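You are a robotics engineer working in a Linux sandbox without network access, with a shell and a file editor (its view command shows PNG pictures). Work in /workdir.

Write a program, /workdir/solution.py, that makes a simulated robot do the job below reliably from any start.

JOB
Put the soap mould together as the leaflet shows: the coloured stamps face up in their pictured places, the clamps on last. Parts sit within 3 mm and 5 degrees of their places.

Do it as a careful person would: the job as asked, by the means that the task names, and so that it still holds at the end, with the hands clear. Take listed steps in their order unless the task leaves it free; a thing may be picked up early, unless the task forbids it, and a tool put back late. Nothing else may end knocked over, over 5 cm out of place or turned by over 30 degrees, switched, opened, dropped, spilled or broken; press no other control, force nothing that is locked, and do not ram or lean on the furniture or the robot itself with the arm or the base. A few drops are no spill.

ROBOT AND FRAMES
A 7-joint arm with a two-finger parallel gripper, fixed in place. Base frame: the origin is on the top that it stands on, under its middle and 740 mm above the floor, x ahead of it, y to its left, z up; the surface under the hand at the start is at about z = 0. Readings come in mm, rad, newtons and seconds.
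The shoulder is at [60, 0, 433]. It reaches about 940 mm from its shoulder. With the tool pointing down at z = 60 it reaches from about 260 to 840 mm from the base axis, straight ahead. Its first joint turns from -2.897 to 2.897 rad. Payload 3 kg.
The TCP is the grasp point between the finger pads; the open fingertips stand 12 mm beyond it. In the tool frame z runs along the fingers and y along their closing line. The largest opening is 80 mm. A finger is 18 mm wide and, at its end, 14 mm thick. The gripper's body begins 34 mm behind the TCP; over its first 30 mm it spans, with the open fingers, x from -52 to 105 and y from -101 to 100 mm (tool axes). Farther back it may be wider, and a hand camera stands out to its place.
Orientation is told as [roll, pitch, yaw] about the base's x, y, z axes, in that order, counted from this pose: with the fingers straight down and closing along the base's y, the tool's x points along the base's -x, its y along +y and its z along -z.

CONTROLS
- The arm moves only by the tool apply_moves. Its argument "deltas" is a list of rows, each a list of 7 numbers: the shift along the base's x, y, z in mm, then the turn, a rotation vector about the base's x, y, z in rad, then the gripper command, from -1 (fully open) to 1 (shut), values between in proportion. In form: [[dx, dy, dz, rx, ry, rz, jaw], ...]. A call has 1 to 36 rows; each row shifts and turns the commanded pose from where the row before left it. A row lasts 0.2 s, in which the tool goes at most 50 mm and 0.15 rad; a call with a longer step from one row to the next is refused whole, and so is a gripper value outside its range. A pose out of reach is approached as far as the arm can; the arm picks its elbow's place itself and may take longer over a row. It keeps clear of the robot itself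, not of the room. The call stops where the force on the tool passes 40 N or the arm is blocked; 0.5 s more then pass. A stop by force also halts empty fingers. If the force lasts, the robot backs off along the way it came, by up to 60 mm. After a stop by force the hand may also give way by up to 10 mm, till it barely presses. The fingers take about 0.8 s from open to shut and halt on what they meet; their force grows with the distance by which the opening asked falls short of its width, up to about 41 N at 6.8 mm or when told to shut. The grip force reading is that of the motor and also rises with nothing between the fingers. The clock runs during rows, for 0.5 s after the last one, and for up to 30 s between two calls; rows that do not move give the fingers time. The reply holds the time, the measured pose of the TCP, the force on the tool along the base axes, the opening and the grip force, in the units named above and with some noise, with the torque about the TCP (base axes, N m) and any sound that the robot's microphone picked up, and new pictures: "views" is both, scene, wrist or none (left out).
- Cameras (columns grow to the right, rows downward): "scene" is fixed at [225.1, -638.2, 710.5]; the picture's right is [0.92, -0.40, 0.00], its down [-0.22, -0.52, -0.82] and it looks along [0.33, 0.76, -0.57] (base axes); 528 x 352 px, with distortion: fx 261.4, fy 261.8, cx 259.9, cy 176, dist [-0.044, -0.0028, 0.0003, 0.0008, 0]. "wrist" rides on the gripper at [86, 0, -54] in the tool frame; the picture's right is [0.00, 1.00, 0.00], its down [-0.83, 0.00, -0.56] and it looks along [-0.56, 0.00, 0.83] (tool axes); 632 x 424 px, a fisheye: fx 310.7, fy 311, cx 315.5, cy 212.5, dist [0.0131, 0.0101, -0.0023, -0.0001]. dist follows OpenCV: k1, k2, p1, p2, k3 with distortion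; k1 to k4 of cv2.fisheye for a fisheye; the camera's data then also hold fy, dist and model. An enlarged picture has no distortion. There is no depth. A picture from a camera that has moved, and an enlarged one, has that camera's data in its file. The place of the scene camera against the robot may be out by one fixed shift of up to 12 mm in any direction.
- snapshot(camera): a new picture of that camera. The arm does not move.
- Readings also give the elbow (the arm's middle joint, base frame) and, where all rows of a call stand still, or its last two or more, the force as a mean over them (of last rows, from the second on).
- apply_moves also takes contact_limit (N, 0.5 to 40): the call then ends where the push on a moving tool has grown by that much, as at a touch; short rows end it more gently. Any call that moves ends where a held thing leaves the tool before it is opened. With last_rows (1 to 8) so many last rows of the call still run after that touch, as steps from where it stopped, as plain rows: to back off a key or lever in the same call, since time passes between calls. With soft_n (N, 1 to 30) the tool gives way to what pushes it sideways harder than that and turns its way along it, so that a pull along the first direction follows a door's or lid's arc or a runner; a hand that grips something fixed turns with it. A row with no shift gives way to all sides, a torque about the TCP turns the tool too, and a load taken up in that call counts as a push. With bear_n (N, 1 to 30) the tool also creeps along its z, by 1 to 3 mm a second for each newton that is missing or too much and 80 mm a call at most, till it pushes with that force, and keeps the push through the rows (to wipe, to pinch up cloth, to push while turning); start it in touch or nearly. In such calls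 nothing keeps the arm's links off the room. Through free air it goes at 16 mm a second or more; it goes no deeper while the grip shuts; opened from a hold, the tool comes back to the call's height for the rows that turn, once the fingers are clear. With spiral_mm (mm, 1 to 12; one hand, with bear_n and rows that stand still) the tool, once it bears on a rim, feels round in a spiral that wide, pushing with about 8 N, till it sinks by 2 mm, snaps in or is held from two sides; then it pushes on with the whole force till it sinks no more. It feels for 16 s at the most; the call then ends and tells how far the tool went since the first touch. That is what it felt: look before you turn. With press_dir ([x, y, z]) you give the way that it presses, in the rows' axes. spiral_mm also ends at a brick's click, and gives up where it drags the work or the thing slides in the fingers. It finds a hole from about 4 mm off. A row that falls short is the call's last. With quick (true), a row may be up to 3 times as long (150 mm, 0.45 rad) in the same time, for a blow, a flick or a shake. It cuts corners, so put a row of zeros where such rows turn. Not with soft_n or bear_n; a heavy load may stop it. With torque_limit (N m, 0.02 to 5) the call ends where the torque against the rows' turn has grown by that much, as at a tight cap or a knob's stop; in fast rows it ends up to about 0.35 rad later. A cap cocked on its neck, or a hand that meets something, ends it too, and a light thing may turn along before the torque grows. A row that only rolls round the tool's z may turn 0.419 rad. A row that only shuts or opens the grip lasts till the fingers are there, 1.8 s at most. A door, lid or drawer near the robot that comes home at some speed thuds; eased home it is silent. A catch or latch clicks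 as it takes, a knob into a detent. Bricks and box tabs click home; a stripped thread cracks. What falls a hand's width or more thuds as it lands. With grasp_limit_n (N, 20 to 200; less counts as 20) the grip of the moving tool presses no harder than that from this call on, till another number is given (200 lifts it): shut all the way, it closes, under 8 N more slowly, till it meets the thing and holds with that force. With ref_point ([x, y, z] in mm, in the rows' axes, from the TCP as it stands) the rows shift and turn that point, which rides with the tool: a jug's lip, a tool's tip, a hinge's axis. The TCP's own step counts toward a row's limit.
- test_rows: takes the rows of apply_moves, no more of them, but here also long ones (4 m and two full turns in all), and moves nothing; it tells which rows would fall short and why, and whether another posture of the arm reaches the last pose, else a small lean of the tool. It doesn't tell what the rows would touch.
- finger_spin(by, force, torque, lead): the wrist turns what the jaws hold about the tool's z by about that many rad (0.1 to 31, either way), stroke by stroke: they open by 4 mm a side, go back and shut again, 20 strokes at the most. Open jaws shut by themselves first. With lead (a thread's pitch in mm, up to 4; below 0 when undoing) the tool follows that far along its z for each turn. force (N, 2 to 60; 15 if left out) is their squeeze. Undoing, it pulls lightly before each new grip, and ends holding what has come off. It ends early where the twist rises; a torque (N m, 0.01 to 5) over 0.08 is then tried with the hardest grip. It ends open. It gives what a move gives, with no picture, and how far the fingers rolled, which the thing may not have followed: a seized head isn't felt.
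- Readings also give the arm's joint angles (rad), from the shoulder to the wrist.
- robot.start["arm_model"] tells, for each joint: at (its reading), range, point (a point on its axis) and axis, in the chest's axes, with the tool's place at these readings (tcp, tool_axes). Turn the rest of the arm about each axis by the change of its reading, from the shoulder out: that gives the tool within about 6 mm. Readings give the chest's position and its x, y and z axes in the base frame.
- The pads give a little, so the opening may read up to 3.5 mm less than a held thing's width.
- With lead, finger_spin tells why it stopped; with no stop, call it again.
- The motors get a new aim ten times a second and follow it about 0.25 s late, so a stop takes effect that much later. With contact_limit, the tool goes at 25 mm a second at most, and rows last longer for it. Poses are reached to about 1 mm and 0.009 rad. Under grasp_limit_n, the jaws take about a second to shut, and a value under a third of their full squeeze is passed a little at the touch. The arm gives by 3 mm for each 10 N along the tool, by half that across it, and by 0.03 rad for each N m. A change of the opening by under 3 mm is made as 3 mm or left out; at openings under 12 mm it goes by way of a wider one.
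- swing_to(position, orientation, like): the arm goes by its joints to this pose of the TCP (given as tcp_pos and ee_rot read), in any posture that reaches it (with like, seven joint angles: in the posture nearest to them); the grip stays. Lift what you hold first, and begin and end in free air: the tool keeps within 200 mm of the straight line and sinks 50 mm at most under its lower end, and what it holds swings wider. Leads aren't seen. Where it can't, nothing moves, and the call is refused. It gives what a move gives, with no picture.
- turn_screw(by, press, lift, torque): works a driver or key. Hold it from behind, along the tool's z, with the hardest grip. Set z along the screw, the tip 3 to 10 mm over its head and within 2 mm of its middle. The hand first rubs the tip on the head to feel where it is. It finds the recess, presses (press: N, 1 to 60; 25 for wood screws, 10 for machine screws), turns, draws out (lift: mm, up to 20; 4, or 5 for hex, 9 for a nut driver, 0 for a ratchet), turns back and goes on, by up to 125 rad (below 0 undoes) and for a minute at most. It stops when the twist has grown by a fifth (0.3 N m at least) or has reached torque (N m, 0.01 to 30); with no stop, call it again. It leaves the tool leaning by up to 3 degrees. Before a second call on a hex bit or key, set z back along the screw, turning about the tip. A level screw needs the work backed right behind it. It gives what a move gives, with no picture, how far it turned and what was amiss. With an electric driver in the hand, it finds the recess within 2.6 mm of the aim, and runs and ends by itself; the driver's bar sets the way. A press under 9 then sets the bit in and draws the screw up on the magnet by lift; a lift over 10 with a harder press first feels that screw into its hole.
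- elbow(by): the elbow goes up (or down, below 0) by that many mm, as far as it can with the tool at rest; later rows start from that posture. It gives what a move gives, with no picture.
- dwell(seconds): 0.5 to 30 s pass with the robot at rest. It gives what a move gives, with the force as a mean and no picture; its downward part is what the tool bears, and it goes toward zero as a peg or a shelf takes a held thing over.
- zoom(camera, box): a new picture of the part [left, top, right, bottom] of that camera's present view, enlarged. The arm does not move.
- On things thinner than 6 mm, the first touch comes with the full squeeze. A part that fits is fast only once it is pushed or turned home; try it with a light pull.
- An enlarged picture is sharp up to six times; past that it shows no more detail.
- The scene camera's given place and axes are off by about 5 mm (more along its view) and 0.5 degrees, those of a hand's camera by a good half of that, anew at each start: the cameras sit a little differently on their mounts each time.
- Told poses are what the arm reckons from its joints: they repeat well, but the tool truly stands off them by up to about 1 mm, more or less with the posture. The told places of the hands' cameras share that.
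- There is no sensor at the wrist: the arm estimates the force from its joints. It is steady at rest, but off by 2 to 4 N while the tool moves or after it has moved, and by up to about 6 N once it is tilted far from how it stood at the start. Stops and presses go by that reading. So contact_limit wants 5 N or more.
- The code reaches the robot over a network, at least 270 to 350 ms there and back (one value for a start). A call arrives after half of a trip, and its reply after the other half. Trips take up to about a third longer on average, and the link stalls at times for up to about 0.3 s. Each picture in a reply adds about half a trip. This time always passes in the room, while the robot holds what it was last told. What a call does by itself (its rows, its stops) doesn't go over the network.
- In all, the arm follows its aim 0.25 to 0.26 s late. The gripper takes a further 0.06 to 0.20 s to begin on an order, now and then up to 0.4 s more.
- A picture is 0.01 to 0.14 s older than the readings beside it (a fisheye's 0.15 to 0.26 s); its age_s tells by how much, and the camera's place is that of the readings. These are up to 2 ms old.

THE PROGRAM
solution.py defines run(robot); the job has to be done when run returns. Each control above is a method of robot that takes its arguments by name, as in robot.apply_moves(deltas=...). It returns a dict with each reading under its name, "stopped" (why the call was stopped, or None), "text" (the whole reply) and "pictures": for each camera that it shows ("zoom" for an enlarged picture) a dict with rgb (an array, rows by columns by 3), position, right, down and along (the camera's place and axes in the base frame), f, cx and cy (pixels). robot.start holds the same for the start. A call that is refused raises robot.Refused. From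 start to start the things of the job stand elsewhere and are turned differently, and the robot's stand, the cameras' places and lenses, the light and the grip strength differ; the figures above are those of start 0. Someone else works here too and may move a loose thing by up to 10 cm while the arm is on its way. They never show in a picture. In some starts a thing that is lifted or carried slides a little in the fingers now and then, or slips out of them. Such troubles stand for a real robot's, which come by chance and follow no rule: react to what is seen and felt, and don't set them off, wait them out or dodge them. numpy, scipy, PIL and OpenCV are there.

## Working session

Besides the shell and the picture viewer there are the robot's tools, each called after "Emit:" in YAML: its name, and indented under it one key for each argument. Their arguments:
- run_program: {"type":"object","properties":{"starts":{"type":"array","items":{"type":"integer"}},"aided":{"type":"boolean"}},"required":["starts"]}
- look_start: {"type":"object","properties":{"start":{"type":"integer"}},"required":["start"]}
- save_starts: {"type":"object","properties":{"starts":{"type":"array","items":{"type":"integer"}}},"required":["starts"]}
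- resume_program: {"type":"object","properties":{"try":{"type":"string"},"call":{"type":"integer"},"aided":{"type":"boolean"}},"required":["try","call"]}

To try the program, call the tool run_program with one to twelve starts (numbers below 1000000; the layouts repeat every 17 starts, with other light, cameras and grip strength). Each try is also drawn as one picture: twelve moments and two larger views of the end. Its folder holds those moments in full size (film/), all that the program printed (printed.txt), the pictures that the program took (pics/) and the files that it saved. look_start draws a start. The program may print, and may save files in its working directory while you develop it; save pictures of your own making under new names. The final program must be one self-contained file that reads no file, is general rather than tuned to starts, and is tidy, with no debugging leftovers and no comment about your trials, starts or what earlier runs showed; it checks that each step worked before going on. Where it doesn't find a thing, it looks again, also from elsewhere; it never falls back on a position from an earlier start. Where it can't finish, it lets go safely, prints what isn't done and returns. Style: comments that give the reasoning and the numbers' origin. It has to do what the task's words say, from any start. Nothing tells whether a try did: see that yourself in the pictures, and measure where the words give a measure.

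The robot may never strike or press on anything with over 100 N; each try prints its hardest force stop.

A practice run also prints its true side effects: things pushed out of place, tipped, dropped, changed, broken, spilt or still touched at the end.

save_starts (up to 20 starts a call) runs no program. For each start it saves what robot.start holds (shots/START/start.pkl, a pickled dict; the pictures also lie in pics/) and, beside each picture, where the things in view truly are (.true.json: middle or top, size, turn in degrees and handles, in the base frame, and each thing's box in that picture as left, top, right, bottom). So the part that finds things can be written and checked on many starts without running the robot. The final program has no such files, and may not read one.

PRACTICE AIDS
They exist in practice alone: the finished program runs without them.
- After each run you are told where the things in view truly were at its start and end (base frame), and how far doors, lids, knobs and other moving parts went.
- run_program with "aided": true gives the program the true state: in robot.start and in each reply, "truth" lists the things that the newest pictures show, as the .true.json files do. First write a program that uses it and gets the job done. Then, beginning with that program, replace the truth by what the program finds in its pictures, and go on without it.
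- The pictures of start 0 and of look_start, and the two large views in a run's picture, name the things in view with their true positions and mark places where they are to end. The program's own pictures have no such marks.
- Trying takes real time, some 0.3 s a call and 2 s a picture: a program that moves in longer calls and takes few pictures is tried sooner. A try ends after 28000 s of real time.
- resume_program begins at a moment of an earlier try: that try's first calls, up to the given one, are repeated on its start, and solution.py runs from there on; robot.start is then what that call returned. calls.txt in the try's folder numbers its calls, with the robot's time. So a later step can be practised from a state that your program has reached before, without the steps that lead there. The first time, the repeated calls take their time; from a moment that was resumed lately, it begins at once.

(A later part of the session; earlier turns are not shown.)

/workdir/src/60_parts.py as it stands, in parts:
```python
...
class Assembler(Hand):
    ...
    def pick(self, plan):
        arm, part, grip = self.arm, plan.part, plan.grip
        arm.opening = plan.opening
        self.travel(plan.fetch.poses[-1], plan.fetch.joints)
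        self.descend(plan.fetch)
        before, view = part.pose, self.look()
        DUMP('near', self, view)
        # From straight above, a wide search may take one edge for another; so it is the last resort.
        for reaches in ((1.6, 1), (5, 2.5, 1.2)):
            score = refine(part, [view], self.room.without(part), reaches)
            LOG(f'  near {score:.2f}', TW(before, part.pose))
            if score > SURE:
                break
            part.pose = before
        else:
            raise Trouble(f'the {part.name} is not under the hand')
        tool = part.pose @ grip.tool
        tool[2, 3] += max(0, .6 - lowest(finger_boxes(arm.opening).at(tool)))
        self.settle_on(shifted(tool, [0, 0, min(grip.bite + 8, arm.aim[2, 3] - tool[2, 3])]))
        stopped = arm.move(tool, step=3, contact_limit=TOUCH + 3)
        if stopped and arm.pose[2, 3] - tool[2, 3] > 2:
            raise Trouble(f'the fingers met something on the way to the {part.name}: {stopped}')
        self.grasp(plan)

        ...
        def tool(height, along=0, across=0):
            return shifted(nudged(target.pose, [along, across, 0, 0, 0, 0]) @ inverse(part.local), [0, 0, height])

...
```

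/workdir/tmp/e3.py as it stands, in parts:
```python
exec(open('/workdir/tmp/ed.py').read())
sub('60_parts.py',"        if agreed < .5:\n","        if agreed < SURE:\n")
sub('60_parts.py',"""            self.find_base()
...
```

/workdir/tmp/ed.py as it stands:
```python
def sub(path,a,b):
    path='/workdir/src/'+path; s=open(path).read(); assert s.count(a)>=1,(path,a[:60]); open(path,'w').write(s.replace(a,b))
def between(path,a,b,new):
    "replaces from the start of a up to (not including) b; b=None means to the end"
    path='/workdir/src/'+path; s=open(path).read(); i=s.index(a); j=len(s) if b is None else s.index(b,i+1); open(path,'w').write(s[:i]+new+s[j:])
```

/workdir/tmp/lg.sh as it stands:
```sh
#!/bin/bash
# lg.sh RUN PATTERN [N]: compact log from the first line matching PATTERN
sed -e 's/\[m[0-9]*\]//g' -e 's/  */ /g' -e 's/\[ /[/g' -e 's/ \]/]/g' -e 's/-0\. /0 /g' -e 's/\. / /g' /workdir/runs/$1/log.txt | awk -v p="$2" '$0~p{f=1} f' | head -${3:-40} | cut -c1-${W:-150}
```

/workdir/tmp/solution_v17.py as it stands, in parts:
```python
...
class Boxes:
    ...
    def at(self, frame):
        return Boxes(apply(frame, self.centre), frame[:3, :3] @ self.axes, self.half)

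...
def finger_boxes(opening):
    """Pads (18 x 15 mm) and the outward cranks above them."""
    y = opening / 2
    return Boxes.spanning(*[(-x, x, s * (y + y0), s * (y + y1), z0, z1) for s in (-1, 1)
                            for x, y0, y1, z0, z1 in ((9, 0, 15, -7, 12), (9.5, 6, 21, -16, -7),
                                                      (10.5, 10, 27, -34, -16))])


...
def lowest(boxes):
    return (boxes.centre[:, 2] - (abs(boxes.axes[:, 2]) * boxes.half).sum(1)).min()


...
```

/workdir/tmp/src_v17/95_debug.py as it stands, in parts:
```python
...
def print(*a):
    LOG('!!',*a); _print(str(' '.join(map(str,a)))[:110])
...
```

Emit:
resume_program:
  try: "072_start217"
  call: 300
  aided: true

```text
start 217: the program ran to its end; ended at 664 s after 0 calls; force stops 1, the hardest at 40 N; side effects: mould side0 is still touched; picture: runs/074_start217/film.png
truly, at the start (base frame, mm): pink soap stamp middle [261.0, -51.0, 6.0], turned 9.0 degrees; orange soap stamp middle [358.0, -139.0, 6.0], turned -129.0 degrees; yellow soap stamp middle [495.0, -344.0, 6.0], turned 38.0 degrees; green soap stamp middle [97.0, -300.0, 6.0], turned 79.0 degrees; purple soap stamp middle [388.0, -334.0, 6.0], turned -55.0 degrees; blue soap stamp middle [113.0, -197.0, 6.0], turned 14.0 degrees; dark mould clamp middle [696.0, 100.0, 14.0], turned -65.0 degrees; dark mould clamp middle [750.0, -337.0, 14.0], turned -170.0 degrees; long divider middle [903.0, -147.0, 29.0], turned 165.0 degrees; mould side middle [890.0, -194.0, 33.0], turned 165.0 degrees; mould side middle [877.0, -240.0, 33.0], turned -15.0 degrees; short divider middle [252.0, -243.0, 29.0], turned 178.0 degrees; short divider middle [250.0, -285.0, 29.0], turned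 178.0 degrees; mould end middle [249.0, -327.0, 29.0], turned 178.0 degrees; mould end middle [208.0, -494.0, 23.0], turned -137.0 degrees; soap mould base middle [550.0, -135.0, 12.0], turned 180.0 degrees
truly, at the end (base frame, mm): pink soap stamp middle [606.0, -176.0, 26.0], turned 0.0 degrees; orange soap stamp middle [550.0, -176.0, 26.0], turned 0.0 degrees; yellow soap stamp middle [494.0, -176.0, 26.0], turned 180.0 degrees; green soap stamp middle [606.0, -100.0, 26.0], turned 180.0 degrees; purple soap stamp middle [550.0, -100.0, 26.0], turned 180.0 degrees; blue soap stamp middle [494.0, -100.0, 26.0], turned 0.0 degrees; dark mould clamp middle [696.0, 100.0, 14.0], turned -65.0 degrees; dark mould clamp middle [750.0, -337.0, 14.0], turned -170.0 degrees; long divider middle [902.0, -148.0, 29.0], turned 165.0 degrees; mould side middle [133.0, -448.0, 260.0], turned -36.0 degrees; mould side middle [549.0, -218.0, 43.0], turned 0.0 degrees; short divider middle [252.0, -243.0, 29.0], turned 178.0 degrees; short divider middle [250.0, -285.0, 29.0], turned 178.0 degrees; mould end middle [249.0, -327.0, 29.0], turned 178.0 degrees; mould end middle [208.0, -494.0, 23.0], turned -137.0 degrees; slotted rest middle [249.0, -306.0, 10.0], turned 178.0 degrees
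None [157.0, -469.3, 289.1] [0.9, 0.7, -1.7] 12.0
```

Emit:
resume_program:
  try: "072_start217"
  call: 236
  aided: true

```text
start 217: the program ran to its end; ended at 519 s after 0 calls; force stops 1, the hardest at 40 N; side effects: mould side1 is still touched; picture: runs/075_start217/film.png
truly, at the start (base frame, mm): pink soap stamp middle [261.0, -51.0, 6.0], turned 9.0 degrees; orange soap stamp middle [358.0, -139.0, 6.0], turned -129.0 degrees; yellow soap stamp middle [495.0, -344.0, 6.0], turned 38.0 degrees; green soap stamp middle [97.0, -300.0, 6.0], turned 79.0 degrees; purple soap stamp middle [388.0, -334.0, 6.0], turned -55.0 degrees; blue soap stamp middle [113.0, -197.0, 6.0], turned 14.0 degrees; dark mould clamp middle [696.0, 100.0, 14.0], turned -65.0 degrees; dark mould clamp middle [750.0, -337.0, 14.0], turned -170.0 degrees; long divider middle [903.0, -147.0, 29.0], turned 165.0 degrees; mould side middle [890.0, -194.0, 33.0], turned 165.0 degrees; mould side middle [877.0, -240.0, 33.0], turned -15.0 degrees; short divider middle [252.0, -243.0, 29.0], turned 178.0 degrees; short divider middle [250.0, -285.0, 29.0], turned 178.0 degrees; mould end middle [249.0, -327.0, 29.0], turned 178.0 degrees; mould end middle [208.0, -494.0, 23.0], turned -137.0 degrees; soap mould base middle [550.0, -135.0, 12.0], turned 180.0 degrees
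truly, at the end (base frame, mm): pink soap stamp middle [606.0, -176.0, 26.0], turned 0.0 degrees; orange soap stamp middle [550.0, -176.0, 26.0], turned 0.0 degrees; yellow soap stamp middle [494.0, -176.0, 26.0], turned 180.0 degrees; green soap stamp middle [606.0, -100.0, 26.0], turned 180.0 degrees; purple soap stamp middle [550.0, -100.0, 26.0], turned -180.0 degrees; blue soap stamp middle [494.0, -100.0, 26.0], turned 0.0 degrees; dark mould clamp middle [696.0, 100.0, 14.0], turned -65.0 degrees; dark mould clamp middle [750.0, -337.0, 14.0], turned -170.0 degrees; long divider middle [903.0, -147.0, 29.0], turned 165.0 degrees; mould side middle [890.0, -194.0, 33.0], turned 165.0 degrees; mould side middle [671.0, -179.0, 278.0], turned -15.0 degrees; short divider middle [252.0, -243.0, 29.0], turned 178.0 degrees; short divider middle [250.0, -285.0, 29.0], turned 178.0 degrees; mould end middle [249.0, -327.0, 29.0], turned 178.0 degrees; mould end middle [208.0, -494.0, 23.0], turned -137.0 degrees; soap mould base middle [550.0, -135.0, 12.0], turned 180.0 degrees
None [634.3, -169.9, 299.9] [1.3, 0.0, -1.7] 11.8
```

```bash
cd /workdir && python3 - <<'E'
import numpy as np
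def L(r): return [(int(l.split()[0]),float(l.split()[1]),l.split()[3]) for l in open(f'runs/{r}/calls.txt') if l[0].isdigit()]
a,b=L('072_start217')[:236],L('073_start217')[:236]
da,db=np.diff([0]+[x[1] for x in a]),np.diff([0]+[x[1] for x in b])
for i in range(235):
    if a[i][2]=='apply_moves' and abs(da[i]-db[i])>.45: print(a[i][0],a[i][1],''.join(x[2][1] for x in a[i-4:i]),'*',''.join(x[2][1] for x in a[i+1:i+4]),round(da[i],1),round(db[i],1))
print([(a[i][0],a[i][2][:2],round(float(da[i]),1),round(float(db[i]),1)) for i in range(226,236)])
E
W=140 tmp/lg.sh 073_start217 "side t=471" 12
```

```text
32 77.3 wnwn * wnw 28.8 26.7
50 124.2 wnpp * ppp 2.4 1.8
[(227, 'sn', 0.3, 0.3), (228, 'sw', 9.0, 9.3), (229, 'ap', 4.6, 4.6), (230, 'sn', 0.3, 0.4), (231, 'ap', 2.0, 2.0), (232, 'ap', 2.8, 2.8), (233, 'ap', 1.8, 1.7), (234, 'ap', 1.8, 1.9), (235, 'ap', 1.7, 1.8), (236, 'ap', 3.7, 2.8)]
side t=471
[d43] gone end [944.6 -127.7 5.9]
 gone long divider [895.5 -158.2 78.1]
 gone side [891.8 -187.9 36.5]
 inspect 0.49 [876.9 -240.7 32.9] up [0 0 1.] [-6 -5.7 5 -0.4 -0.2 -0.6]
 true-est [-0.1 0.7 0.1] tilt 0 est 0.5
 plan 4.1 aside [-37.1 0 21.4] lean 20 bite 20
[d44] near 0.84 [0.1 0.2 0.1 0.4 0 -0.2]
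 width 12.0
[d45] held 0.72 [0.1 0.1 0.9 -0.2 -0.3 -0.3]
 held again 0.72 [0.1 0.1 0.9 -0.2 -0.3 -0.3]
 true-est [-0.2 -0.1 -1.2] tilt 0 est 0.2
```

Emit:
resume_program:
  try: "072_start217"
  call: 50
  aided: true

```text
start 217: the program ran to its end; ended at 124 s after 0 calls; force stops 1, the hardest at 40 N; side effects: none; picture: runs/076_start217/film.png
truly, at the start (base frame, mm): pink soap stamp middle [261.0, -51.0, 6.0], turned 9.0 degrees; orange soap stamp middle [358.0, -139.0, 6.0], turned -129.0 degrees; yellow soap stamp middle [495.0, -344.0, 6.0], turned 38.0 degrees; green soap stamp middle [97.0, -300.0, 6.0], turned 79.0 degrees; purple soap stamp middle [388.0, -334.0, 6.0], turned -55.0 degrees; blue soap stamp middle [113.0, -197.0, 6.0], turned 14.0 degrees; dark mould clamp middle [696.0, 100.0, 14.0], turned -65.0 degrees; dark mould clamp middle [750.0, -337.0, 14.0], turned -170.0 degrees; long divider middle [903.0, -147.0, 29.0], turned 165.0 degrees; mould side middle [890.0, -194.0, 33.0], turned 165.0 degrees; mould side middle [877.0, -240.0, 33.0], turned -15.0 degrees; short divider middle [252.0, -243.0, 29.0], turned 178.0 degrees; short divider middle [250.0, -285.0, 29.0], turned 178.0 degrees; mould end middle [249.0, -327.0, 29.0], turned 178.0 degrees; mould end middle [208.0, -494.0, 23.0], turned -137.0 degrees; soap mould base middle [550.0, -135.0, 12.0], turned 180.0 degrees
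truly, at the end (base frame, mm): pink soap stamp middle [508.0, 121.0, 6.0], turned 105.0 degrees; orange soap stamp middle [358.0, -139.0, 6.0], turned -129.0 degrees; yellow soap stamp middle [495.0, -344.0, 6.0], turned 38.0 degrees; green soap stamp middle [97.0, -300.0, 6.0], turned 79.0 degrees; purple soap stamp middle [388.0, -334.0, 6.0], turned -55.0 degrees; blue soap stamp middle [113.0, -197.0, 6.0], turned 14.0 degrees; dark mould clamp middle [696.0, 100.0, 14.0], turned -65.0 degrees; dark mould clamp middle [750.0, -337.0, 14.0], turned -170.0 degrees; long divider middle [903.0, -147.0, 29.0], turned 165.0 degrees; mould side middle [890.0, -194.0, 33.0], turned 165.0 degrees; mould side middle [877.0, -240.0, 33.0], turned -15.0 degrees; short divider middle [252.0, -243.0, 29.0], turned 178.0 degrees; short divider middle [250.0, -285.0, 29.0], turned 178.0 degrees; mould end middle [249.0, -327.0, 29.0], turned 178.0 degrees; mould end middle [208.0, -494.0, 23.0], turned -137.0 degrees; soap mould base middle [550.0, -135.0, 12.0], turned 180.0 degrees
None [511.5, 120.9, 19.3] [0.2, 0.2, -1.1] 40.9
```

```bash
cd /workdir && awk 'NR>=36 && NR<=226 {printf "%s%s", ($4=="zoom"?"\n" $1 ":":""), ($4=="apply_moves"? " a" sprintf("%.1f",$2-t) : ($4=="swing_to"?" W":" |"))} {t=$2}' runs/072_start217/calls.txt; echo; awk 'NR>=36 && NR<=226 {printf "%s%s", ($4=="zoom"?"\n" $1 ":":""), ($4=="apply_moves"? " a" sprintf("%.1f",$2-t) : ($4=="swing_to"?" W":" |"))} {t=$2}' runs/073_start217/calls.txt
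```

```text
 |
37: | W a7.2 | a1.9 a2.4 a1.8 a1.6 a2.1 W | a6.0 a3.8 a2.4 a1.8 a1.9 a1.8 W | W |
58: | W a6.6 | a1.9 a1.9 a1.6 a1.6 a2.0 W | a5.4 a1.8 | a1.8 a0.9 a4.5 | a1.8 a1.6 | a2.2 a1.9 W | W |
85: | W a6.5 | a2.0 a1.9 a1.8 a1.6 a2.2 W | a5.4 a1.8 | a1.9 a1.0 a4.4 | a1.8 a1.7 | a2.0 a1.8 W | W |
112: | W a6.5 | a2.0 a1.8 a1.9 a1.6 a2.0 W | a5.4 a1.8 | a1.9 a1.0 a4.4 | a2.2 a1.7 | a2.0 W | W | a2.1 W | W |
143: | W a7.3 | a2.0 a1.8 a1.8 a1.6 a2.1 W | a5.4 a1.9 | a1.9 a1.0 a4.3 | a1.9 a1.6 | a2.1 a1.8 W | W |
170: | W a6.3 | a2.0 a1.8 a1.8 a1.7 a2.0 W | a5.5 a1.8 | a1.9 a1.1 a4.4 | a1.9 a1.7 | a2.0 a1.8 W | W |
197: | W a7.2 | a2.0 a1.8 a1.8 a1.7 a2.0 W | a5.4 a2.6 | a1.8 a1.1 a4.4 | a1.8 a1.6 | a2.3 W | W | a2.2 W | W
 |
37: | W a7.0 | a2.1 a2.0 a1.8 a1.6 a2.0 W | a6.0 a3.8 a1.8 a1.8 a1.8 a1.6 W | W |
58: | W a6.3 | a2.0 a1.8 a1.9 a1.6 a2.0 W | a5.4 a1.8 | a1.9 a1.1 a4.4 | a1.8 a1.6 | a2.0 a1.8 W | W |
85: | W a6.5 | a2.0 a1.8 a1.7 a1.6 a2.1 W | a5.4 a1.8 | a1.8 a1.1 a4.4 | a1.9 a1.6 | a2.1 a1.8 W | W |
112: | W a6.5 | a2.0 a1.8 a1.8 a1.6 a2.1 W | a5.4 a1.8 | a1.9 a1.0 a4.4 | a2.0 a1.6 | a2.1 W | W | a2.2 W | W |
143: | W a7.1 | a1.9 a1.8 a1.9 a1.6 a2.0 W | a5.5 a1.9 | a1.9 a1.0 a4.4 | a1.9 a1.6 | a2.2 a1.9 W | W |
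170: | W a6.3 | a2.0 a1.8 a1.8 a1.7 a1.9 W | a5.5 a1.8 | a1.9 a1.1 a4.4 | a1.9 a1.7 | a2.1 a1.8 W | W |
197: | W a7.2 | a2.1 a1.8 a1.9 a1.6 a2.0 W | a5.4 a2.6 | a1.9 a1.0 a4.4 | a1.9 a1.6 | a2.1 W | W | a2.2 W | W
```

Emit:
resume_program:
  try: "072_start217"
  call: 42
  aided: true

```text
start 217: the program ran to its end; ended at 103 s after 0 calls; force stops 1, the hardest at 40 N; side effects: none; picture: runs/077_start217/film.png
truly, at the start (base frame, mm): pink soap stamp middle [261.0, -51.0, 6.0], turned 9.0 degrees; orange soap stamp middle [358.0, -139.0, 6.0], turned -129.0 degrees; yellow soap stamp middle [495.0, -344.0, 6.0], turned 38.0 degrees; green soap stamp middle [97.0, -300.0, 6.0], turned 79.0 degrees; purple soap stamp middle [388.0, -334.0, 6.0], turned -55.0 degrees; blue soap stamp middle [113.0, -197.0, 6.0], turned 14.0 degrees; dark mould clamp middle [696.0, 100.0, 14.0], turned -65.0 degrees; dark mould clamp middle [750.0, -337.0, 14.0], turned -170.0 degrees; long divider middle [903.0, -147.0, 29.0], turned 165.0 degrees; mould side middle [890.0, -194.0, 33.0], turned 165.0 degrees; mould side middle [877.0, -240.0, 33.0], turned -15.0 degrees; short divider middle [252.0, -243.0, 29.0], turned 178.0 degrees; short divider middle [250.0, -285.0, 29.0], turned 178.0 degrees; mould end middle [249.0, -327.0, 29.0], turned 178.0 degrees; mould end middle [208.0, -494.0, 23.0], turned -137.0 degrees; soap mould base middle [550.0, -135.0, 12.0], turned 180.0 degrees
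truly, at the end (base frame, mm): pink soap stamp middle [261.0, -51.0, 6.0], turned 9.0 degrees; orange soap stamp middle [358.0, -139.0, 6.0], turned -129.0 degrees; yellow soap stamp middle [495.0, -344.0, 6.0], turned 38.0 degrees; green soap stamp middle [97.0, -300.0, 6.0], turned 79.0 degrees; purple soap stamp middle [388.0, -334.0, 6.0], turned -55.0 degrees; blue soap stamp middle [113.0, -197.0, 6.0], turned 14.0 degrees; dark mould clamp middle [696.0, 100.0, 14.0], turned -65.0 degrees; dark mould clamp middle [750.0, -337.0, 14.0], turned -170.0 degrees; long divider middle [903.0, -147.0, 29.0], turned 165.0 degrees; mould side middle [890.0, -194.0, 33.0], turned 165.0 degrees; mould side middle [877.0, -240.0, 33.0], turned -15.0 degrees; short divider middle [252.0, -243.0, 29.0], turned 178.0 degrees; short divider middle [250.0, -285.0, 29.0], turned 178.0 degrees; mould end middle [249.0, -327.0, 29.0], turned 178.0 degrees; mould end middle [208.0, -494.0, 23.0], turned -137.0 degrees; slotted rest middle [249.0, -306.0, 10.0], turned 178.0 degrees
stopped in row 6: the force on the tool passed its limit at 40 N (the readings are from after the stop); the commanded pose is now the measured one [261.0, -54.7, 14.8] [1.4, -0.9, -0.3] 54.0
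```

```bash
cd /workdir && cat > tmp/e4.py <<'E'
exec(open('/workdir/tmp/ed.py').read())
sub('60_parts.py',"""        tool[2, 3] += max(0, .6 - lowest(finger_boxes(arm.opening).at(tool)))
""","""        # The arm may land over 1 mm low, so the fingertips keep 2 mm off the table where the bite can spare that.
        tool[2, 3] += max(0, min(grip.bite / 5, 2) - lowest(finger_boxes(arm.opening).at(tool)))
""")
E
python3 tmp/e4.py && python3 final.py && python3 tmp/unused.py; cp solution.py tmp/solution_v18.py; rm -rf tmp/src_v18; cp -r src tmp/src_v18; diff tmp/solution_v17.py solution.py; head -22 solution.py
```

```text
unused def __add__
unused def __len__
unused const _
142 15 2540
2086c2086,2087
<         tool[2, 3] += max(0, .6 - lowest(finger_boxes(arm.opening).at(tool)))
---
>         # The arm may land over 1 mm low, so the fingertips keep 2 mm off the table where the bite can spare that.
>         tool[2, 3] += max(0, min(grip.bite / 5, 2) - lowest(finger_boxes(arm.opening).at(tool)))
"""Assembles the soap mould of the leaflet.

Everything is found with the hand camera: box models of the parts are fitted
to the edges in its pictures.  Lengths are in mm, angles in rad, and a pose is
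a 4x4 matrix in the robot's base frame unless its name says otherwise.
"""
import contextlib
import functools
import itertools
import math

import cv2
import numpy as np
from scipy.optimize import least_squares
from scipy.spatial.transform import Rotation

DEG = math.pi / 180


# ---------------------------------------------------------------- geometry

def pose(position=(0, 0, 0), rotation=None):
```

Emit:
run_program:
  starts: [220,221,222,223,224,225,226,227,228,229,230,231]

```text
start 220: the program ran to its end; ended at 1084 s after 501 calls; force stops 0; side effects: none; picture: runs/078_start220/film.png
truly, at the start (base frame, mm): pink soap stamp middle [256.0, -15.0, 6.0], turned -97.0 degrees; orange soap stamp middle [165.0, 66.0, 6.0], turned -80.0 degrees; yellow soap stamp middle [455.0, 178.0, 6.0], turned 114.0 degrees; green soap stamp middle [260.0, -182.0, 6.0], turned -95.0 degrees; purple soap stamp middle [474.0, 305.0, 6.0], turned -161.0 degrees; blue soap stamp middle [326.0, 42.0, 6.0], turned -96.0 degrees; dark mould clamp middle [268.0, 614.0, 20.0], turned -81.0 degrees; dark mould clamp middle [315.0, 622.0, 20.0], turned -81.0 degrees; long divider middle [362.0, 629.0, 29.0], turned -81.0 degrees; mould side middle [410.0, 637.0, 33.0], turned -81.0 degrees; mould side middle [457.0, 645.0, 33.0], turned 99.0 degrees; short divider middle [400.0, 15.0, 29.0], turned -90.0 degrees; short divider middle [442.0, 15.0, 29.0], turned -90.0 degrees; mould end middle [484.0, 15.0, 29.0], turned -90.0 degrees; mould end middle [645.0, 13.0, 23.0], turned 50.0 degrees; soap mould base middle [285.0, 300.0, 12.0], turned -90.0 degrees
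truly, at the end (base frame, mm): pink soap stamp middle [326.0, 356.0, 26.0], turned -90.0 degrees; orange soap stamp middle [326.0, 300.0, 26.0], turned -90.0 degrees; yellow soap stamp middle [326.0, 244.0, 26.0], turned -90.0 degrees; green soap stamp middle [250.0, 356.0, 26.0], turned -90.0 degrees; purple soap stamp middle [250.0, 300.0, 26.0], turned -90.0 degrees; blue soap stamp middle [250.0, 244.0, 26.0], turned -90.0 degrees; dark mould clamp middle [287.0, 192.0, 62.0], turned 0.0 degrees; dark mould clamp middle [288.0, 409.0, 62.0], turned 0.0 degrees; long divider middle [287.0, 300.0, 47.0], turned -90.0 degrees; mould side middle [208.0, 300.0, 43.0], turned -90.0 degrees; mould side middle [368.0, 300.0, 43.0], turned 90.0 degrees; short divider middle [288.0, 272.0, 47.0], turned 0.0 degrees; short divider middle [288.0, 328.0, 47.0], turned 0.0 degrees; mould end middle [288.0, 212.0, 47.0], turned 0.0 degrees; mould end middle [288.0, 388.0, 47.0], turned -180.0 degrees; soap mould base middle [285.0, 300.0, 12.0], turned -90.0 degrees
The mould is together.

start 221: the program ran to its end; ended at 1310 s after 566 calls; force stops 0; side effects: none; picture: runs/078_start221/film.png
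truly, at the start (base frame, mm): pink soap stamp middle [484.0, 113.0, 6.0], turned 141.0 degrees; orange soap stamp middle [264.0, 9.0, 6.0], turned 97.0 degrees; yellow soap stamp middle [331.0, -27.0, 6.0], turned -4.0 degrees; green soap stamp middle [196.0, -200.0, 6.0], turned -67.0 degrees; purple soap stamp middle [671.0, -72.0, 6.0], turned 134.0 degrees; blue soap stamp middle [378.0, -266.0, 6.0], turned -57.0 degrees; dark mould clamp middle [183.0, 459.0, 14.0], turned 78.0 degrees; dark mould clamp middle [526.0, 484.0, 14.0], turned 86.0 degrees; long divider middle [372.0, 534.0, 29.0], turned -82.0 degrees; mould side middle [419.0, 540.0, 33.0], turned -82.0 degrees; mould side middle [467.0, 547.0, 33.0], turned 98.0 degrees; short divider middle [395.0, -93.0, 29.0], turned -101.0 degrees; short divider middle [436.0, -100.0, 29.0], turned -101.0 degrees; mould end middle [478.0, -108.0, 29.0], turned -101.0 degrees; mould end middle [519.0, -116.0, 29.0], turned -101.0 degrees; slotted rest middle [457.0, -104.0, 10.0], turned -101.0 degrees
truly, at the end (base frame, mm): pink soap stamp middle [326.0, 256.0, 26.0], turned -90.0 degrees; orange soap stamp middle [326.0, 200.0, 26.0], turned 90.0 degrees; yellow soap stamp middle [326.0, 144.0, 26.0], turned -90.0 degrees; green soap stamp middle [250.0, 256.0, 26.0], turned -90.0 degrees; purple soap stamp middle [250.0, 200.0, 26.0], turned -90.0 degrees; blue soap stamp middle [250.0, 144.0, 26.0], turned -90.0 degrees; dark mould clamp middle [183.0, 459.0, 14.0], turned 78.0 degrees; dark mould clamp middle [526.0, 484.0, 14.0], turned 86.0 degrees; long divider middle [287.0, 200.0, 47.0], turned -90.0 degrees; mould side middle [204.0, 200.0, 43.0], turned -90.0 degrees; mould side middle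 [368.0, 200.0, 43.0], turned 90.0 degrees; short divider middle [287.0, 228.0, 47.0], turned 0.0 degrees; short divider middle [287.0, 172.0, 47.0], turned -180.0 degrees; mould end middle [287.0, 288.0, 47.0], turned -180.0 degrees; mould end middle [288.0, 112.0, 47.0], turned 0.0 degrees; soap mould base middle [285.0, 200.0, 12.0], turned -90.0 degrees
Not done: side, clamp, clamp

start 222: the program ran to its end; ended at 1358 s after 607 calls; force stops 0; side effects: none; picture: runs/078_start222/film.png
truly, at the start (base frame, mm): pink soap stamp middle [335.0, 84.0, 6.0], turned 74.0 degrees; orange soap stamp middle [303.0, 143.0, 6.0], turned -88.0 degrees; yellow soap stamp middle [357.0, 209.0, 6.0], turned -176.0 degrees; green soap stamp middle [455.0, -45.0, 6.0], turned 92.0 degrees; purple soap stamp middle [582.0, 17.0, 6.0], turned 147.0 degrees; blue soap stamp middle [221.0, -32.0, 6.0], turned 38.0 degrees; dark mould clamp middle [102.0, 721.0, 14.0], turned -113.0 degrees; dark mould clamp middle [324.0, 717.0, 20.0], turned -83.0 degrees; long divider middle [371.0, 724.0, 29.0], turned -83.0 degrees; mould side middle [419.0, 730.0, 33.0], turned -83.0 degrees; mould side middle [467.0, 736.0, 33.0], turned 97.0 degrees; short divider middle [416.0, 127.0, 29.0], turned -93.0 degrees; short divider middle [458.0, 125.0, 29.0], turned -93.0 degrees; mould end middle [477.0, 330.0, 23.0], turned 117.0 degrees; mould end middle [661.0, 84.0, 23.0], turned -104.0 degrees; slotted rest middle [479.0, 124.0, 10.0], turned -93.0 degrees
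truly, at the end (base frame, mm): pink soap stamp middle [326.0, 456.0, 26.0], turned 90.0 degrees; orange soap stamp middle [326.0, 400.0, 26.0], turned 90.0 degrees; yellow soap stamp middle [326.0, 344.0, 26.0], turned -90.0 degrees; green soap stamp middle [250.0, 456.0, 26.0], turned -90.0 degrees; purple soap stamp middle [250.0, 400.0, 26.0], turned -90.0 degrees; blue soap stamp middle [250.0, 344.0, 26.0], turned 90.0 degrees; dark mould clamp middle [288.0, 510.0, 62.0], turned 0.0 degrees; dark mould clamp middle [287.0, 291.0, 62.0], turned -180.0 degrees; long divider middle [287.0, 400.0, 47.0], turned -90.0 degrees; mould side middle [208.0, 400.0, 43.0], turned -90.0 degrees; mould side middle [368.0, 400.0, 43.0], turned 90.0 degrees; short divider middle [287.0, 372.0, 47.0], turned -180.0 degrees; short divider middle [288.0, 428.0, 47.0], turned 0.0 degrees; mould end middle [288.0, 488.0, 47.0], turned 180.0 degrees; mould end middle [287.0, 312.0, 47.0], turned 0.0 degrees; soap mould base middle [284.0, 400.0, 12.0], turned -90.0 degrees
long divider: the long divider is not where it was
long divider: the long divider is not where it was
The mould is together.

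start 223: the program ran to its end; ended at 1193 s after 547 calls; force stops 0; side effects: none; picture: runs/078_start223/film.png
truly, at the start (base frame, mm): pink soap stamp middle [544.0, -109.0, 6.0], turned 136.0 degrees; orange soap stamp middle [213.0, 45.0, 6.0], turned -164.0 degrees; yellow soap stamp middle [251.0, -49.0, 6.0], turned -2.0 degrees; green soap stamp middle [280.0, -192.0, 6.0], turned 48.0 degrees; purple soap stamp middle [259.0, -367.0, 6.0], turned -166.0 degrees; blue soap stamp middle [197.0, -147.0, 6.0], turned -147.0 degrees; dark mould clamp middle [648.0, 232.0, 20.0], turned -144.0 degrees; dark mould clamp middle [676.0, 193.0, 20.0], turned -144.0 degrees; long divider middle [705.0, 155.0, 29.0], turned -144.0 degrees; mould side middle [733.0, 116.0, 33.0], turned -144.0 degrees; mould side middle [762.0, 78.0, 33.0], turned 36.0 degrees; short divider middle [329.0, -237.0, 29.0], turned -135.0 degrees; short divider middle [359.0, -267.0, 29.0], turned -135.0 degrees; mould end middle [398.0, -154.0, 23.0], turned -41.0 degrees; mould end middle [472.0, -436.0, 23.0], turned -31.0 degrees; slotted rest middle [373.0, -281.0, 10.0], turned -135.0 degrees
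truly, at the end (base frame, mm): pink soap stamp middle [517.0, 57.0, 26.0], turned 45.0 degrees; orange soap stamp middle [478.0, 17.0, 26.0], turned -135.0 degrees; yellow soap stamp middle [439.0, -23.0, 26.0], turned -135.0 degrees; green soap stamp middle [463.0, 110.0, 26.0], turned -135.0 degrees; purple soap stamp middle [424.0, 71.0, 26.0], turned -135.0 degrees; blue soap stamp middle [385.0, 32.0, 26.0], turned -135.0 degrees; dark mould clamp middle [373.0, -33.0, 62.0], turned -45.0 degrees; dark mould clamp middle [528.0, 121.0, 62.0], turned -45.0 degrees; long divider middle [451.0, 44.0, 47.0], turned -135.0 degrees; mould side middle [394.0, 100.0, 43.0], turned -135.0 degrees; mould side middle [507.0, -13.0, 43.0], turned 45.0 degrees; short divider middle [431.0, 24.0, 47.0], turned -45.0 degrees; short divider middle [470.0, 64.0, 47.0], turned -45.0 degrees; mould end middle [389.0, -18.0, 47.0], turned -45.0 degrees; mould end middle [513.0, 107.0, 47.0], turned 135.0 degrees; soap mould base middle [449.0, 46.0, 12.0], turned -135.0 degrees
long divider: the long divider cannot be reached
long divider: the long divider cannot be reached
long divider: the long divider is not where it was
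The mould is together.

start 224: the program ran to its end; ended at 2442 s after 848 calls; force stops 0; side effects: none; picture: runs/078_start224/film.png
truly, at the start (base frame, mm): pink soap stamp middle [257.0, -184.0, 6.0], turned -4.0 degrees; orange soap stamp middle [175.0, 43.0, 6.0], turned 176.0 degrees; yellow soap stamp middle [177.0, -99.0, 6.0], turned 85.0 degrees; green soap stamp middle [371.0, -175.0, 6.0], turned -42.0 degrees; purple soap stamp middle [581.0, 15.0, 6.0], turned 99.0 degrees; blue soap stamp middle [270.0, -64.0, 6.0], turned -78.0 degrees; dark mould clamp middle [-6.0, 369.0, 14.0], turned -1.0 degrees; dark mould clamp middle [248.0, 567.0, 20.0], turned -90.0 degrees; long divider middle [296.0, 567.0, 29.0], turned -90.0 degrees; mould side middle [344.0, 566.0, 33.0], turned -90.0 degrees; mould side middle [392.0, 566.0, 33.0], turned 90.0 degrees; short divider middle [350.0, -35.0, 29.0], turned -90.0 degrees; short divider middle [392.0, -35.0, 29.0], turned -90.0 degrees; mould end middle [454.0, 236.0, 23.0], turned -69.0 degrees; mould end middle [549.0, -125.0, 6.0], turned -2.0 degrees; slotted rest middle [413.0, -35.0, 10.0], turned -90.0 degrees
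truly, at the end (base frame, mm): pink soap stamp middle [293.0, 304.0, 26.0], turned 89.0 degrees; orange soap stamp middle [291.0, 248.0, 26.0], turned 89.0 degrees; yellow soap stamp middle [290.0, 192.0, 26.0], turned -91.0 degrees; green soap stamp middle [217.0, 306.0, 26.0], turned -91.0 degrees; purple soap stamp middle [216.0, 250.0, 26.0], turned -91.0 degrees; blue soap stamp middle [214.0, 194.0, 26.0], turned -91.0 degrees; dark mould clamp middle [4.0, 642.0, 14.0], turned -85.0 degrees; dark mould clamp middle [416.0, -300.0, 14.0], turned -40.0 degrees; long divider middle [297.0, 567.0, 29.0], turned -90.0 degrees; mould side middle [334.0, 246.0, 43.0], turned 89.0 degrees; mould side middle [174.0, 250.0, 43.0], turned -91.0 degrees; short divider middle [350.0, -35.0, 29.0], turned -90.0 degrees; short divider middle [392.0, -35.0, 29.0], turned -90.0 degrees; mould end middle [115.0, 295.0, 6.0], turned -94.0 degrees; mould end middle [549.0, -125.0, 6.0], turned -2.0 degrees; slotted rest middle [297.0, 567.0, 10.0], turned -90.0 degrees
making room: the end slipped out
yellow stamp: the yellow stamp is not under the hand
Not done: end, end, long divider, short divider, short divider, clamp, clamp

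start 225: the program ran to its end; ended at 1211 s after 565 calls; force stops 1, the hardest at 40 N; side effects: none; picture: runs/078_start225/film.png
truly, at the start (base frame, mm): pink soap stamp middle [458.0, 260.0, 6.0], turned 46.0 degrees; orange soap stamp middle [464.0, 468.0, 6.0], turned -120.0 degrees; yellow soap stamp middle [362.0, -15.0, 6.0], turned -82.0 degrees; green soap stamp middle [207.0, 156.0, 6.0], turned -95.0 degrees; purple soap stamp middle [292.0, 157.0, 6.0], turned 55.0 degrees; blue soap stamp middle [199.0, 96.0, 6.0], turned -94.0 degrees; dark mould clamp middle [216.0, 766.0, 14.0], turned 109.0 degrees; dark mould clamp middle [350.0, 690.0, 20.0], turned -87.0 degrees; long divider middle [398.0, 692.0, 29.0], turned -87.0 degrees; mould side middle [446.0, 695.0, 33.0], turned -87.0 degrees; mould side middle [494.0, 697.0, 33.0], turned 93.0 degrees; short divider middle [374.0, 113.0, 29.0], turned -86.0 degrees; short divider middle [416.0, 116.0, 29.0], turned -86.0 degrees; mould end middle [632.0, 33.0, 23.0], turned 95.0 degrees; mould end middle [500.0, 122.0, 29.0], turned -86.0 degrees; soap mould base middle [285.0, 400.0, 12.0], turned -90.0 degrees
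truly, at the end (base frame, mm): pink soap stamp middle [326.0, 456.0, 26.0], turned -90.0 degrees; orange soap stamp middle [326.0, 400.0, 26.0], turned -90.0 degrees; yellow soap stamp middle [326.0, 344.0, 26.0], turned -90.0 degrees; green soap stamp middle [250.0, 456.0, 26.0], turned -90.0 degrees; purple soap stamp middle [250.0, 400.0, 26.0], turned -90.0 degrees; blue soap stamp middle [250.0, 344.0, 26.0], turned -90.0 degrees; dark mould clamp middle [288.0, 508.0, 62.0], turned -180.0 degrees; dark mould clamp middle [287.0, 291.0, 62.0], turned 0.0 degrees; long divider middle [288.0, 400.0, 47.0], turned -90.0 degrees; mould side middle [208.0, 400.0, 43.0], turned -90.0 degrees; mould side middle [368.0, 400.0, 43.0], turned 90.0 degrees; short divider middle [288.0, 372.0, 47.0], turned 0.0 degrees; short divider middle [288.0, 428.0, 47.0], turned 0.0 degrees; mould end middle [288.0, 488.0, 47.0], turned 180.0 degrees; mould end middle [288.0, 312.0, 47.0], turned 0.0 degrees; soap mould base middle [284.0, 400.0, 12.0], turned -90.0 degrees
green stamp: the green stamp is not under the hand
green stamp: the green stamp is not where it was
The mould is together.

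start 226: the program ran to its end; ended at 1284 s after 563 calls; force stops 0; side effects: none; picture: runs/078_start226/film.png
truly, at the start (base frame, mm): pink soap stamp middle [265.0, -424.0, 6.0], turned 17.0 degrees; orange soap stamp middle [238.0, -209.0, 6.0], turned 148.0 degrees; yellow soap stamp middle [173.0, -264.0, 6.0], turned -128.0 degrees; green soap stamp middle [19.0, -277.0, 6.0], turned -66.0 degrees; purple soap stamp middle [199.0, -74.0, 6.0], turned -129.0 degrees; blue soap stamp middle [158.0, -132.0, 6.0], turned -112.0 degrees; dark mould clamp middle [467.0, 374.0, 14.0], turned 94.0 degrees; dark mould clamp middle [527.0, -164.0, 14.0], turned -118.0 degrees; long divider middle [666.0, 191.0, 29.0], turned -108.0 degrees; mould side middle [712.0, 176.0, 33.0], turned -108.0 degrees; mould side middle [758.0, 162.0, 33.0], turned 72.0 degrees; short divider middle [293.0, -272.0, 29.0], turned -135.0 degrees; short divider middle [323.0, -302.0, 29.0], turned -135.0 degrees; mould end middle [353.0, -332.0, 29.0], turned -135.0 degrees; mould end middle [465.0, -466.0, 23.0], turned -155.0 degrees; slotted rest middle [338.0, -317.0, 10.0], turned -135.0 degrees
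truly, at the end (base frame, mm): pink soap stamp middle [482.0, 21.0, 26.0], turned 45.0 degrees; orange soap stamp middle [443.0, -19.0, 26.0], turned -135.0 degrees; yellow soap stamp middle [403.0, -58.0, 26.0], turned -135.0 degrees; green soap stamp middle [428.0, 75.0, 26.0], turned -135.0 degrees; purple soap stamp middle [388.0, 35.0, 26.0], turned -135.0 degrees; blue soap stamp middle [349.0, -4.0, 26.0], turned 45.0 degrees; dark mould clamp middle [493.0, 85.0, 62.0], turned -45.0 degrees; dark mould clamp middle [338.0, -68.0, 62.0], turned -45.0 degrees; long divider middle [415.0, 8.0, 47.0], turned -135.0 degrees; mould side middle [359.0, 65.0, 43.0], turned -135.0 degrees; mould side middle [472.0, -48.0, 43.0], turned 45.0 degrees; short divider middle [395.0, -11.0, 47.0], turned -45.0 degrees; short divider middle [435.0, 28.0, 47.0], turned -45.0 degrees; mould end middle [353.0, -53.0, 47.0], turned -45.0 degrees; mould end middle [478.0, 71.0, 47.0], turned 135.0 degrees; soap mould base middle [413.0, 11.0, 12.0], turned -135.0 degrees
blue stamp: the blue stamp is not under the hand
The mould is together.

start 227: the program ran to its end; ended at 1385 s after 618 calls; force stops 0; side effects: none; picture: runs/078_start227/film.png
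truly, at the start (base frame, mm): pink soap stamp middle [586.0, 86.0, 6.0], turned -14.0 degrees; orange soap stamp middle [203.0, 147.0, 6.0], turned -80.0 degrees; yellow soap stamp middle [240.0, 28.0, 6.0], turned 83.0 degrees; green soap stamp middle [263.0, -116.0, 6.0], turned 132.0 degrees; purple soap stamp middle [255.0, 89.0, 6.0], turned -86.0 degrees; blue soap stamp middle [386.0, 205.0, 6.0], turned -23.0 degrees; dark mould clamp middle [73.0, 585.0, 14.0], turned -31.0 degrees; dark mould clamp middle [445.0, 610.0, 14.0], turned 101.0 degrees; long divider middle [265.0, 656.0, 29.0], turned -74.0 degrees; mould side middle [312.0, 669.0, 33.0], turned -74.0 degrees; mould side middle [358.0, 682.0, 33.0], turned 106.0 degrees; short divider middle [352.0, 61.0, 29.0], turned -92.0 degrees; short divider middle [394.0, 59.0, 29.0], turned -92.0 degrees; mould end middle [450.0, 272.0, 23.0], turned 94.0 degrees; mould end middle [478.0, 57.0, 29.0], turned -92.0 degrees; slotted rest middle [265.0, 656.0, 10.0], turned -74.0 degrees
truly, at the end (base frame, mm): pink soap stamp middle [276.0, 406.0, 26.0], turned -90.0 degrees; orange soap stamp middle [276.0, 350.0, 26.0], turned -90.0 degrees; yellow soap stamp middle [276.0, 294.0, 26.0], turned -90.0 degrees; green soap stamp middle [200.0, 406.0, 26.0], turned -90.0 degrees; purple soap stamp middle [200.0, 350.0, 26.0], turned -90.0 degrees; blue soap stamp middle [200.0, 294.0, 26.0], turned -90.0 degrees; dark mould clamp middle [238.0, 459.0, 62.0], turned 0.0 degrees; dark mould clamp middle [237.0, 241.0, 62.0], turned 0.0 degrees; long divider middle [237.0, 350.0, 47.0], turned -90.0 degrees; mould side middle [158.0, 350.0, 43.0], turned -90.0 degrees; mould side middle [318.0,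 350.0, 43.0], turned 90.0 degrees; short divider middle [237.0, 322.0, 47.0], turned 180.0 degrees; short divider middle [237.0, 378.0, 47.0], turned 0.0 degrees; mould end middle [237.0, 262.0, 47.0], turned 0.0 degrees; mould end middle [237.0, 438.0, 47.0], turned 180.0 degrees; soap mould base middle [234.0, 350.0, 12.0], turned -90.0 degrees
long divider: the long divider has turned in the fingers
The mould is together.

start 228: the program ran to its end; ended at 1230 s after 570 calls; force stops 0; side effects: none; picture: runs/078_start228/film.png
truly, at the start (base frame, mm): pink soap stamp middle [479.0, -85.0, 6.0], turned -18.0 degrees; orange soap stamp middle [212.0, -21.0, 6.0], turned -129.0 degrees; yellow soap stamp middle [68.0, -163.0, 6.0], turned -56.0 degrees; green soap stamp middle [229.0, -346.0, 6.0], turned -6.0 degrees; purple soap stamp middle [558.0, -51.0, 6.0], turned 59.0 degrees; blue soap stamp middle [181.0, -71.0, 6.0], turned -134.0 degrees; dark mould clamp middle [440.0, 329.0, 14.0], turned 57.0 degrees; dark mould clamp middle [654.0, 281.0, 20.0], turned -150.0 degrees; long divider middle [678.0, 239.0, 29.0], turned -150.0 degrees; mould side middle [702.0, 197.0, 33.0], turned -150.0 degrees; mould side middle [725.0, 156.0, 33.0], turned 30.0 degrees; short divider middle [307.0, -169.0, 29.0], turned -132.0 degrees; short divider middle [338.0, -197.0, 29.0], turned -132.0 degrees; mould end middle [369.0, -226.0, 29.0], turned -132.0 degrees; mould end middle [481.0, -352.0, 23.0], turned -14.0 degrees; soap mould base middle [413.0, 82.0, 12.0], turned -135.0 degrees
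truly, at the end (base frame, mm): pink soap stamp middle [482.0, 92.0, 26.0], turned 45.0 degrees; orange soap stamp middle [443.0, 52.0, 26.0], turned 45.0 degrees; yellow soap stamp middle [403.0, 13.0, 26.0], turned -135.0 degrees; green soap stamp middle [428.0, 146.0, 26.0], turned -135.0 degrees; purple soap stamp middle [389.0, 106.0, 26.0], turned -135.0 degrees; blue soap stamp middle [349.0, 67.0, 26.0], turned -135.0 degrees; dark mould clamp middle [493.0, 156.0, 62.0], turned 135.0 degrees; dark mould clamp middle [338.0, 3.0, 62.0], turned -45.0 degrees; long divider middle [415.0, 79.0, 47.0], turned -135.0 degrees; mould side middle [359.0, 136.0, 43.0], turned -135.0 degrees; mould side middle [472.0, 23.0, 43.0], turned 45.0 degrees; short divider middle [395.0, 60.0, 47.0], turned -45.0 degrees; short divider middle [435.0, 99.0, 47.0], turned -45.0 degrees; mould end middle [353.0, 17.0, 47.0], turned -45.0 degrees; mould end middle [478.0, 142.0, 47.0], turned 135.0 degrees; soap mould base middle [413.0, 82.0, 12.0], turned -135.0 degrees
The mould is together.

start 229: the program ran to its end; ended at 1212 s after 566 calls; force stops 1, the hardest at 40 N; side effects: none; picture: runs/078_start229/film.png
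truly, at the start (base frame, mm): pink soap stamp middle [176.0, -506.0, 6.0], turned 72.0 degrees; orange soap stamp middle [437.0, -212.0, 6.0], turned -55.0 degrees; yellow soap stamp middle [135.0, -216.0, 6.0], turned -146.0 degrees; green soap stamp middle [23.0, -290.0, 6.0], turned 88.0 degrees; purple soap stamp middle [379.0, -300.0, 6.0], turned -19.0 degrees; blue soap stamp middle [246.0, -236.0, 6.0], turned 40.0 degrees; dark mould clamp middle [507.0, 327.0, 14.0], turned 9.0 degrees; dark mould clamp middle [623.0, 189.0, 19.0], turned 57.0 degrees; long divider middle [631.0, 113.0, 29.0], turned -122.0 degrees; mould side middle [671.0, 87.0, 33.0], turned -122.0 degrees; mould side middle [712.0, 61.0, 33.0], turned 58.0 degrees; short divider middle [223.0, -343.0, 29.0], turned -135.0 degrees; short divider middle [253.0, -373.0, 29.0], turned -135.0 degrees; mould end middle [410.0, -529.0, 23.0], turned -111.0 degrees; mould end middle [312.0, -432.0, 29.0], turned -135.0 degrees; slotted rest middle [267.0, -387.0, 10.0], turned -135.0 degrees
truly, at the end (base frame, mm): pink soap stamp middle [411.0, -49.0, 26.0], turned 45.0 degrees; orange soap stamp middle [371.0, -89.0, 26.0], turned 45.0 degrees; yellow soap stamp middle [332.0, -129.0, 26.0], turned -135.0 degrees; green soap stamp middle [357.0, 4.0, 26.0], turned -135.0 degrees; purple soap stamp middle [318.0, -35.0, 26.0], turned -135.0 degrees; blue soap stamp middle [278.0, -75.0, 26.0], turned 45.0 degrees; dark mould clamp middle [267.0, -139.0, 62.0], turned 135.0 degrees; dark mould clamp middle [422.0, 14.0, 62.0], turned 135.0 degrees; long divider middle [345.0, -62.0, 47.0], turned -135.0 degrees; mould side middle [288.0, -6.0, 43.0], turned -135.0 degrees; mould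 side middle [401.0, -119.0, 43.0], turned 45.0 degrees; short divider middle [364.0, -42.0, 47.0], turned -45.0 degrees; short divider middle [325.0, -82.0, 47.0], turned 135.0 degrees; mould end middle [282.0, -124.0, 47.0], turned -45.0 degrees; mould end middle [407.0, 0.0, 47.0], turned 135.0 degrees; soap mould base middle [342.0, -60.0, 12.0], turned -135.0 degrees
orange stamp: the orange stamp slipped out
short divider: the short divider slipped out
The mould is together.

start 230: the program ran to its end; ended at 1260 s after 579 calls; force stops 0; side effects: none; picture: runs/078_start230/film.png
truly, at the start (base frame, mm): pink soap stamp middle [238.0, -127.0, 6.0], turned -153.0 degrees; orange soap stamp middle [263.0, 12.0, 6.0], turned -167.0 degrees; yellow soap stamp middle [527.0, -283.0, 6.0], turned -101.0 degrees; green soap stamp middle [188.0, -187.0, 6.0], turned -82.0 degrees; purple soap stamp middle [350.0, -39.0, 6.0], turned -132.0 degrees; blue soap stamp middle [492.0, -161.0, 6.0], turned 37.0 degrees; dark mould clamp middle [588.0, 461.0, 14.0], turned -137.0 degrees; dark mould clamp middle [689.0, 270.0, 20.0], turned -110.0 degrees; long divider middle [734.0, 254.0, 29.0], turned -110.0 degrees; mould side middle [779.0, 237.0, 33.0], turned -110.0 degrees; mould side middle [824.0, 221.0, 33.0], turned 70.0 degrees; short divider middle [329.0, -166.0, 29.0], turned -135.0 degrees; short divider middle [359.0, -196.0, 29.0], turned -135.0 degrees; mould end middle [584.0, 2.0, 23.0], turned 68.0 degrees; mould end middle [418.0, -255.0, 29.0], turned -135.0 degrees; slotted rest middle [373.0, -211.0, 10.0], turned -135.0 degrees
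truly, at the end (base frame, mm): pink soap stamp middle [518.0, 127.0, 26.0], turned -135.0 degrees; orange soap stamp middle [478.0, 88.0, 26.0], turned -135.0 degrees; yellow soap stamp middle [438.0, 49.0, 26.0], turned -135.0 degrees; green soap stamp middle [464.0, 181.0, 26.0], turned -135.0 degrees; purple soap stamp middle [424.0, 142.0, 26.0], turned -135.0 degrees; blue soap stamp middle [385.0, 102.0, 26.0], turned 45.0 degrees; dark mould clamp middle [528.0, 192.0, 62.0], turned -45.0 degrees; dark mould clamp middle [373.0, 38.0, 62.0], turned -45.0 degrees; long divider middle [451.0, 115.0, 47.0], turned -135.0 degrees; mould side middle [394.0, 171.0, 43.0], turned -135.0 degrees; mould side middle [508.0, 58.0, 43.0], turned 45.0 degrees; short divider middle [471.0, 135.0, 47.0], turned -45.0 degrees; short divider middle [431.0, 95.0, 47.0], turned -45.0 degrees; mould end middle [389.0, 53.0, 47.0], turned -45.0 degrees; mould end middle [513.0, 177.0, 47.0], turned 135.0 degrees; soap mould base middle [449.0, 117.0, 12.0], turned -135.0 degrees
yellow stamp: stopped in row 10: the force on the tool changed by as much as was asked; the commanded pose now lies on the row's line, as far along as the tool got
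The mould is together.

start 231: the program ran to its end; ended at 1436 s after 645 calls; force stops 0; side effects: none; picture: runs/078_start231/film.png
truly, at the start (base frame, mm): pink soap stamp middle [320.0, -188.0, 6.0], turned -108.0 degrees; orange soap stamp middle [198.0, -108.0, 6.0], turned -82.0 degrees; yellow soap stamp middle [500.0, -347.0, 6.0], turned 164.0 degrees; green soap stamp middle [110.0, -261.0, 6.0], turned -54.0 degrees; purple soap stamp middle [440.0, 223.0, 6.0], turned 76.0 degrees; blue soap stamp middle [213.0, -222.0, 6.0], turned -86.0 degrees; dark mould clamp middle [123.0, 445.0, 14.0], turned -87.0 degrees; dark mould clamp middle [509.0, 267.0, 14.0], turned 95.0 degrees; long divider middle [353.0, 441.0, 29.0], turned -84.0 degrees; mould side middle [401.0, 446.0, 33.0], turned -84.0 degrees; mould side middle [448.0, 452.0, 33.0], turned 96.0 degrees; short divider middle [406.0, -182.0, 29.0], turned -90.0 degrees; short divider middle [448.0, -182.0, 29.0], turned -90.0 degrees; mould end middle [314.0, -399.0, 23.0], turned 143.0 degrees; mould end middle [472.0, 18.0, 23.0], turned -62.0 degrees; slotted rest middle [469.0, -182.0, 10.0], turned -90.0 degrees
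truly, at the end (base frame, mm): pink soap stamp middle [326.0, 156.0, 26.0], turned -90.0 degrees; orange soap stamp middle [326.0, 100.0, 26.0], turned 90.0 degrees; yellow soap stamp middle [326.0, 44.0, 26.0], turned -90.0 degrees; green soap stamp middle [250.0, 156.0, 26.0], turned -90.0 degrees; purple soap stamp middle [250.0, 100.0, 26.0], turned -90.0 degrees; blue soap stamp middle [250.0, 44.0, 26.0], turned -90.0 degrees; dark mould clamp middle [288.0, 209.0, 62.0], turned 0.0 degrees; dark mould clamp middle [288.0, -9.0, 62.0], turned 0.0 degrees; long divider middle [288.0, 100.0, 47.0], turned -90.0 degrees; mould side middle [208.0, 100.0, 43.0], turned -90.0 degrees; mould side middle [368.0, 100.0, 43.0], turned 90.0 degrees; short divider middle [288.0, 128.0, 47.0], turned 180.0 degrees; short divider middle [288.0, 72.0, 47.0], turned 180.0 degrees; mould end middle [289.0, 12.0, 47.0], turned 0.0 degrees; mould end middle [288.0, 188.0, 47.0], turned 180.0 degrees; soap mould base middle [285.0, 100.0, 12.0], turned -90.0 degrees
blue stamp: the blue stamp is not under the hand
blue stamp: the blue stamp is not where it was
blue stamp: the blue stamp slipped out
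blue stamp: the blue stamp slipped out
long divider: the long divider slipped out
The mould is together.
```

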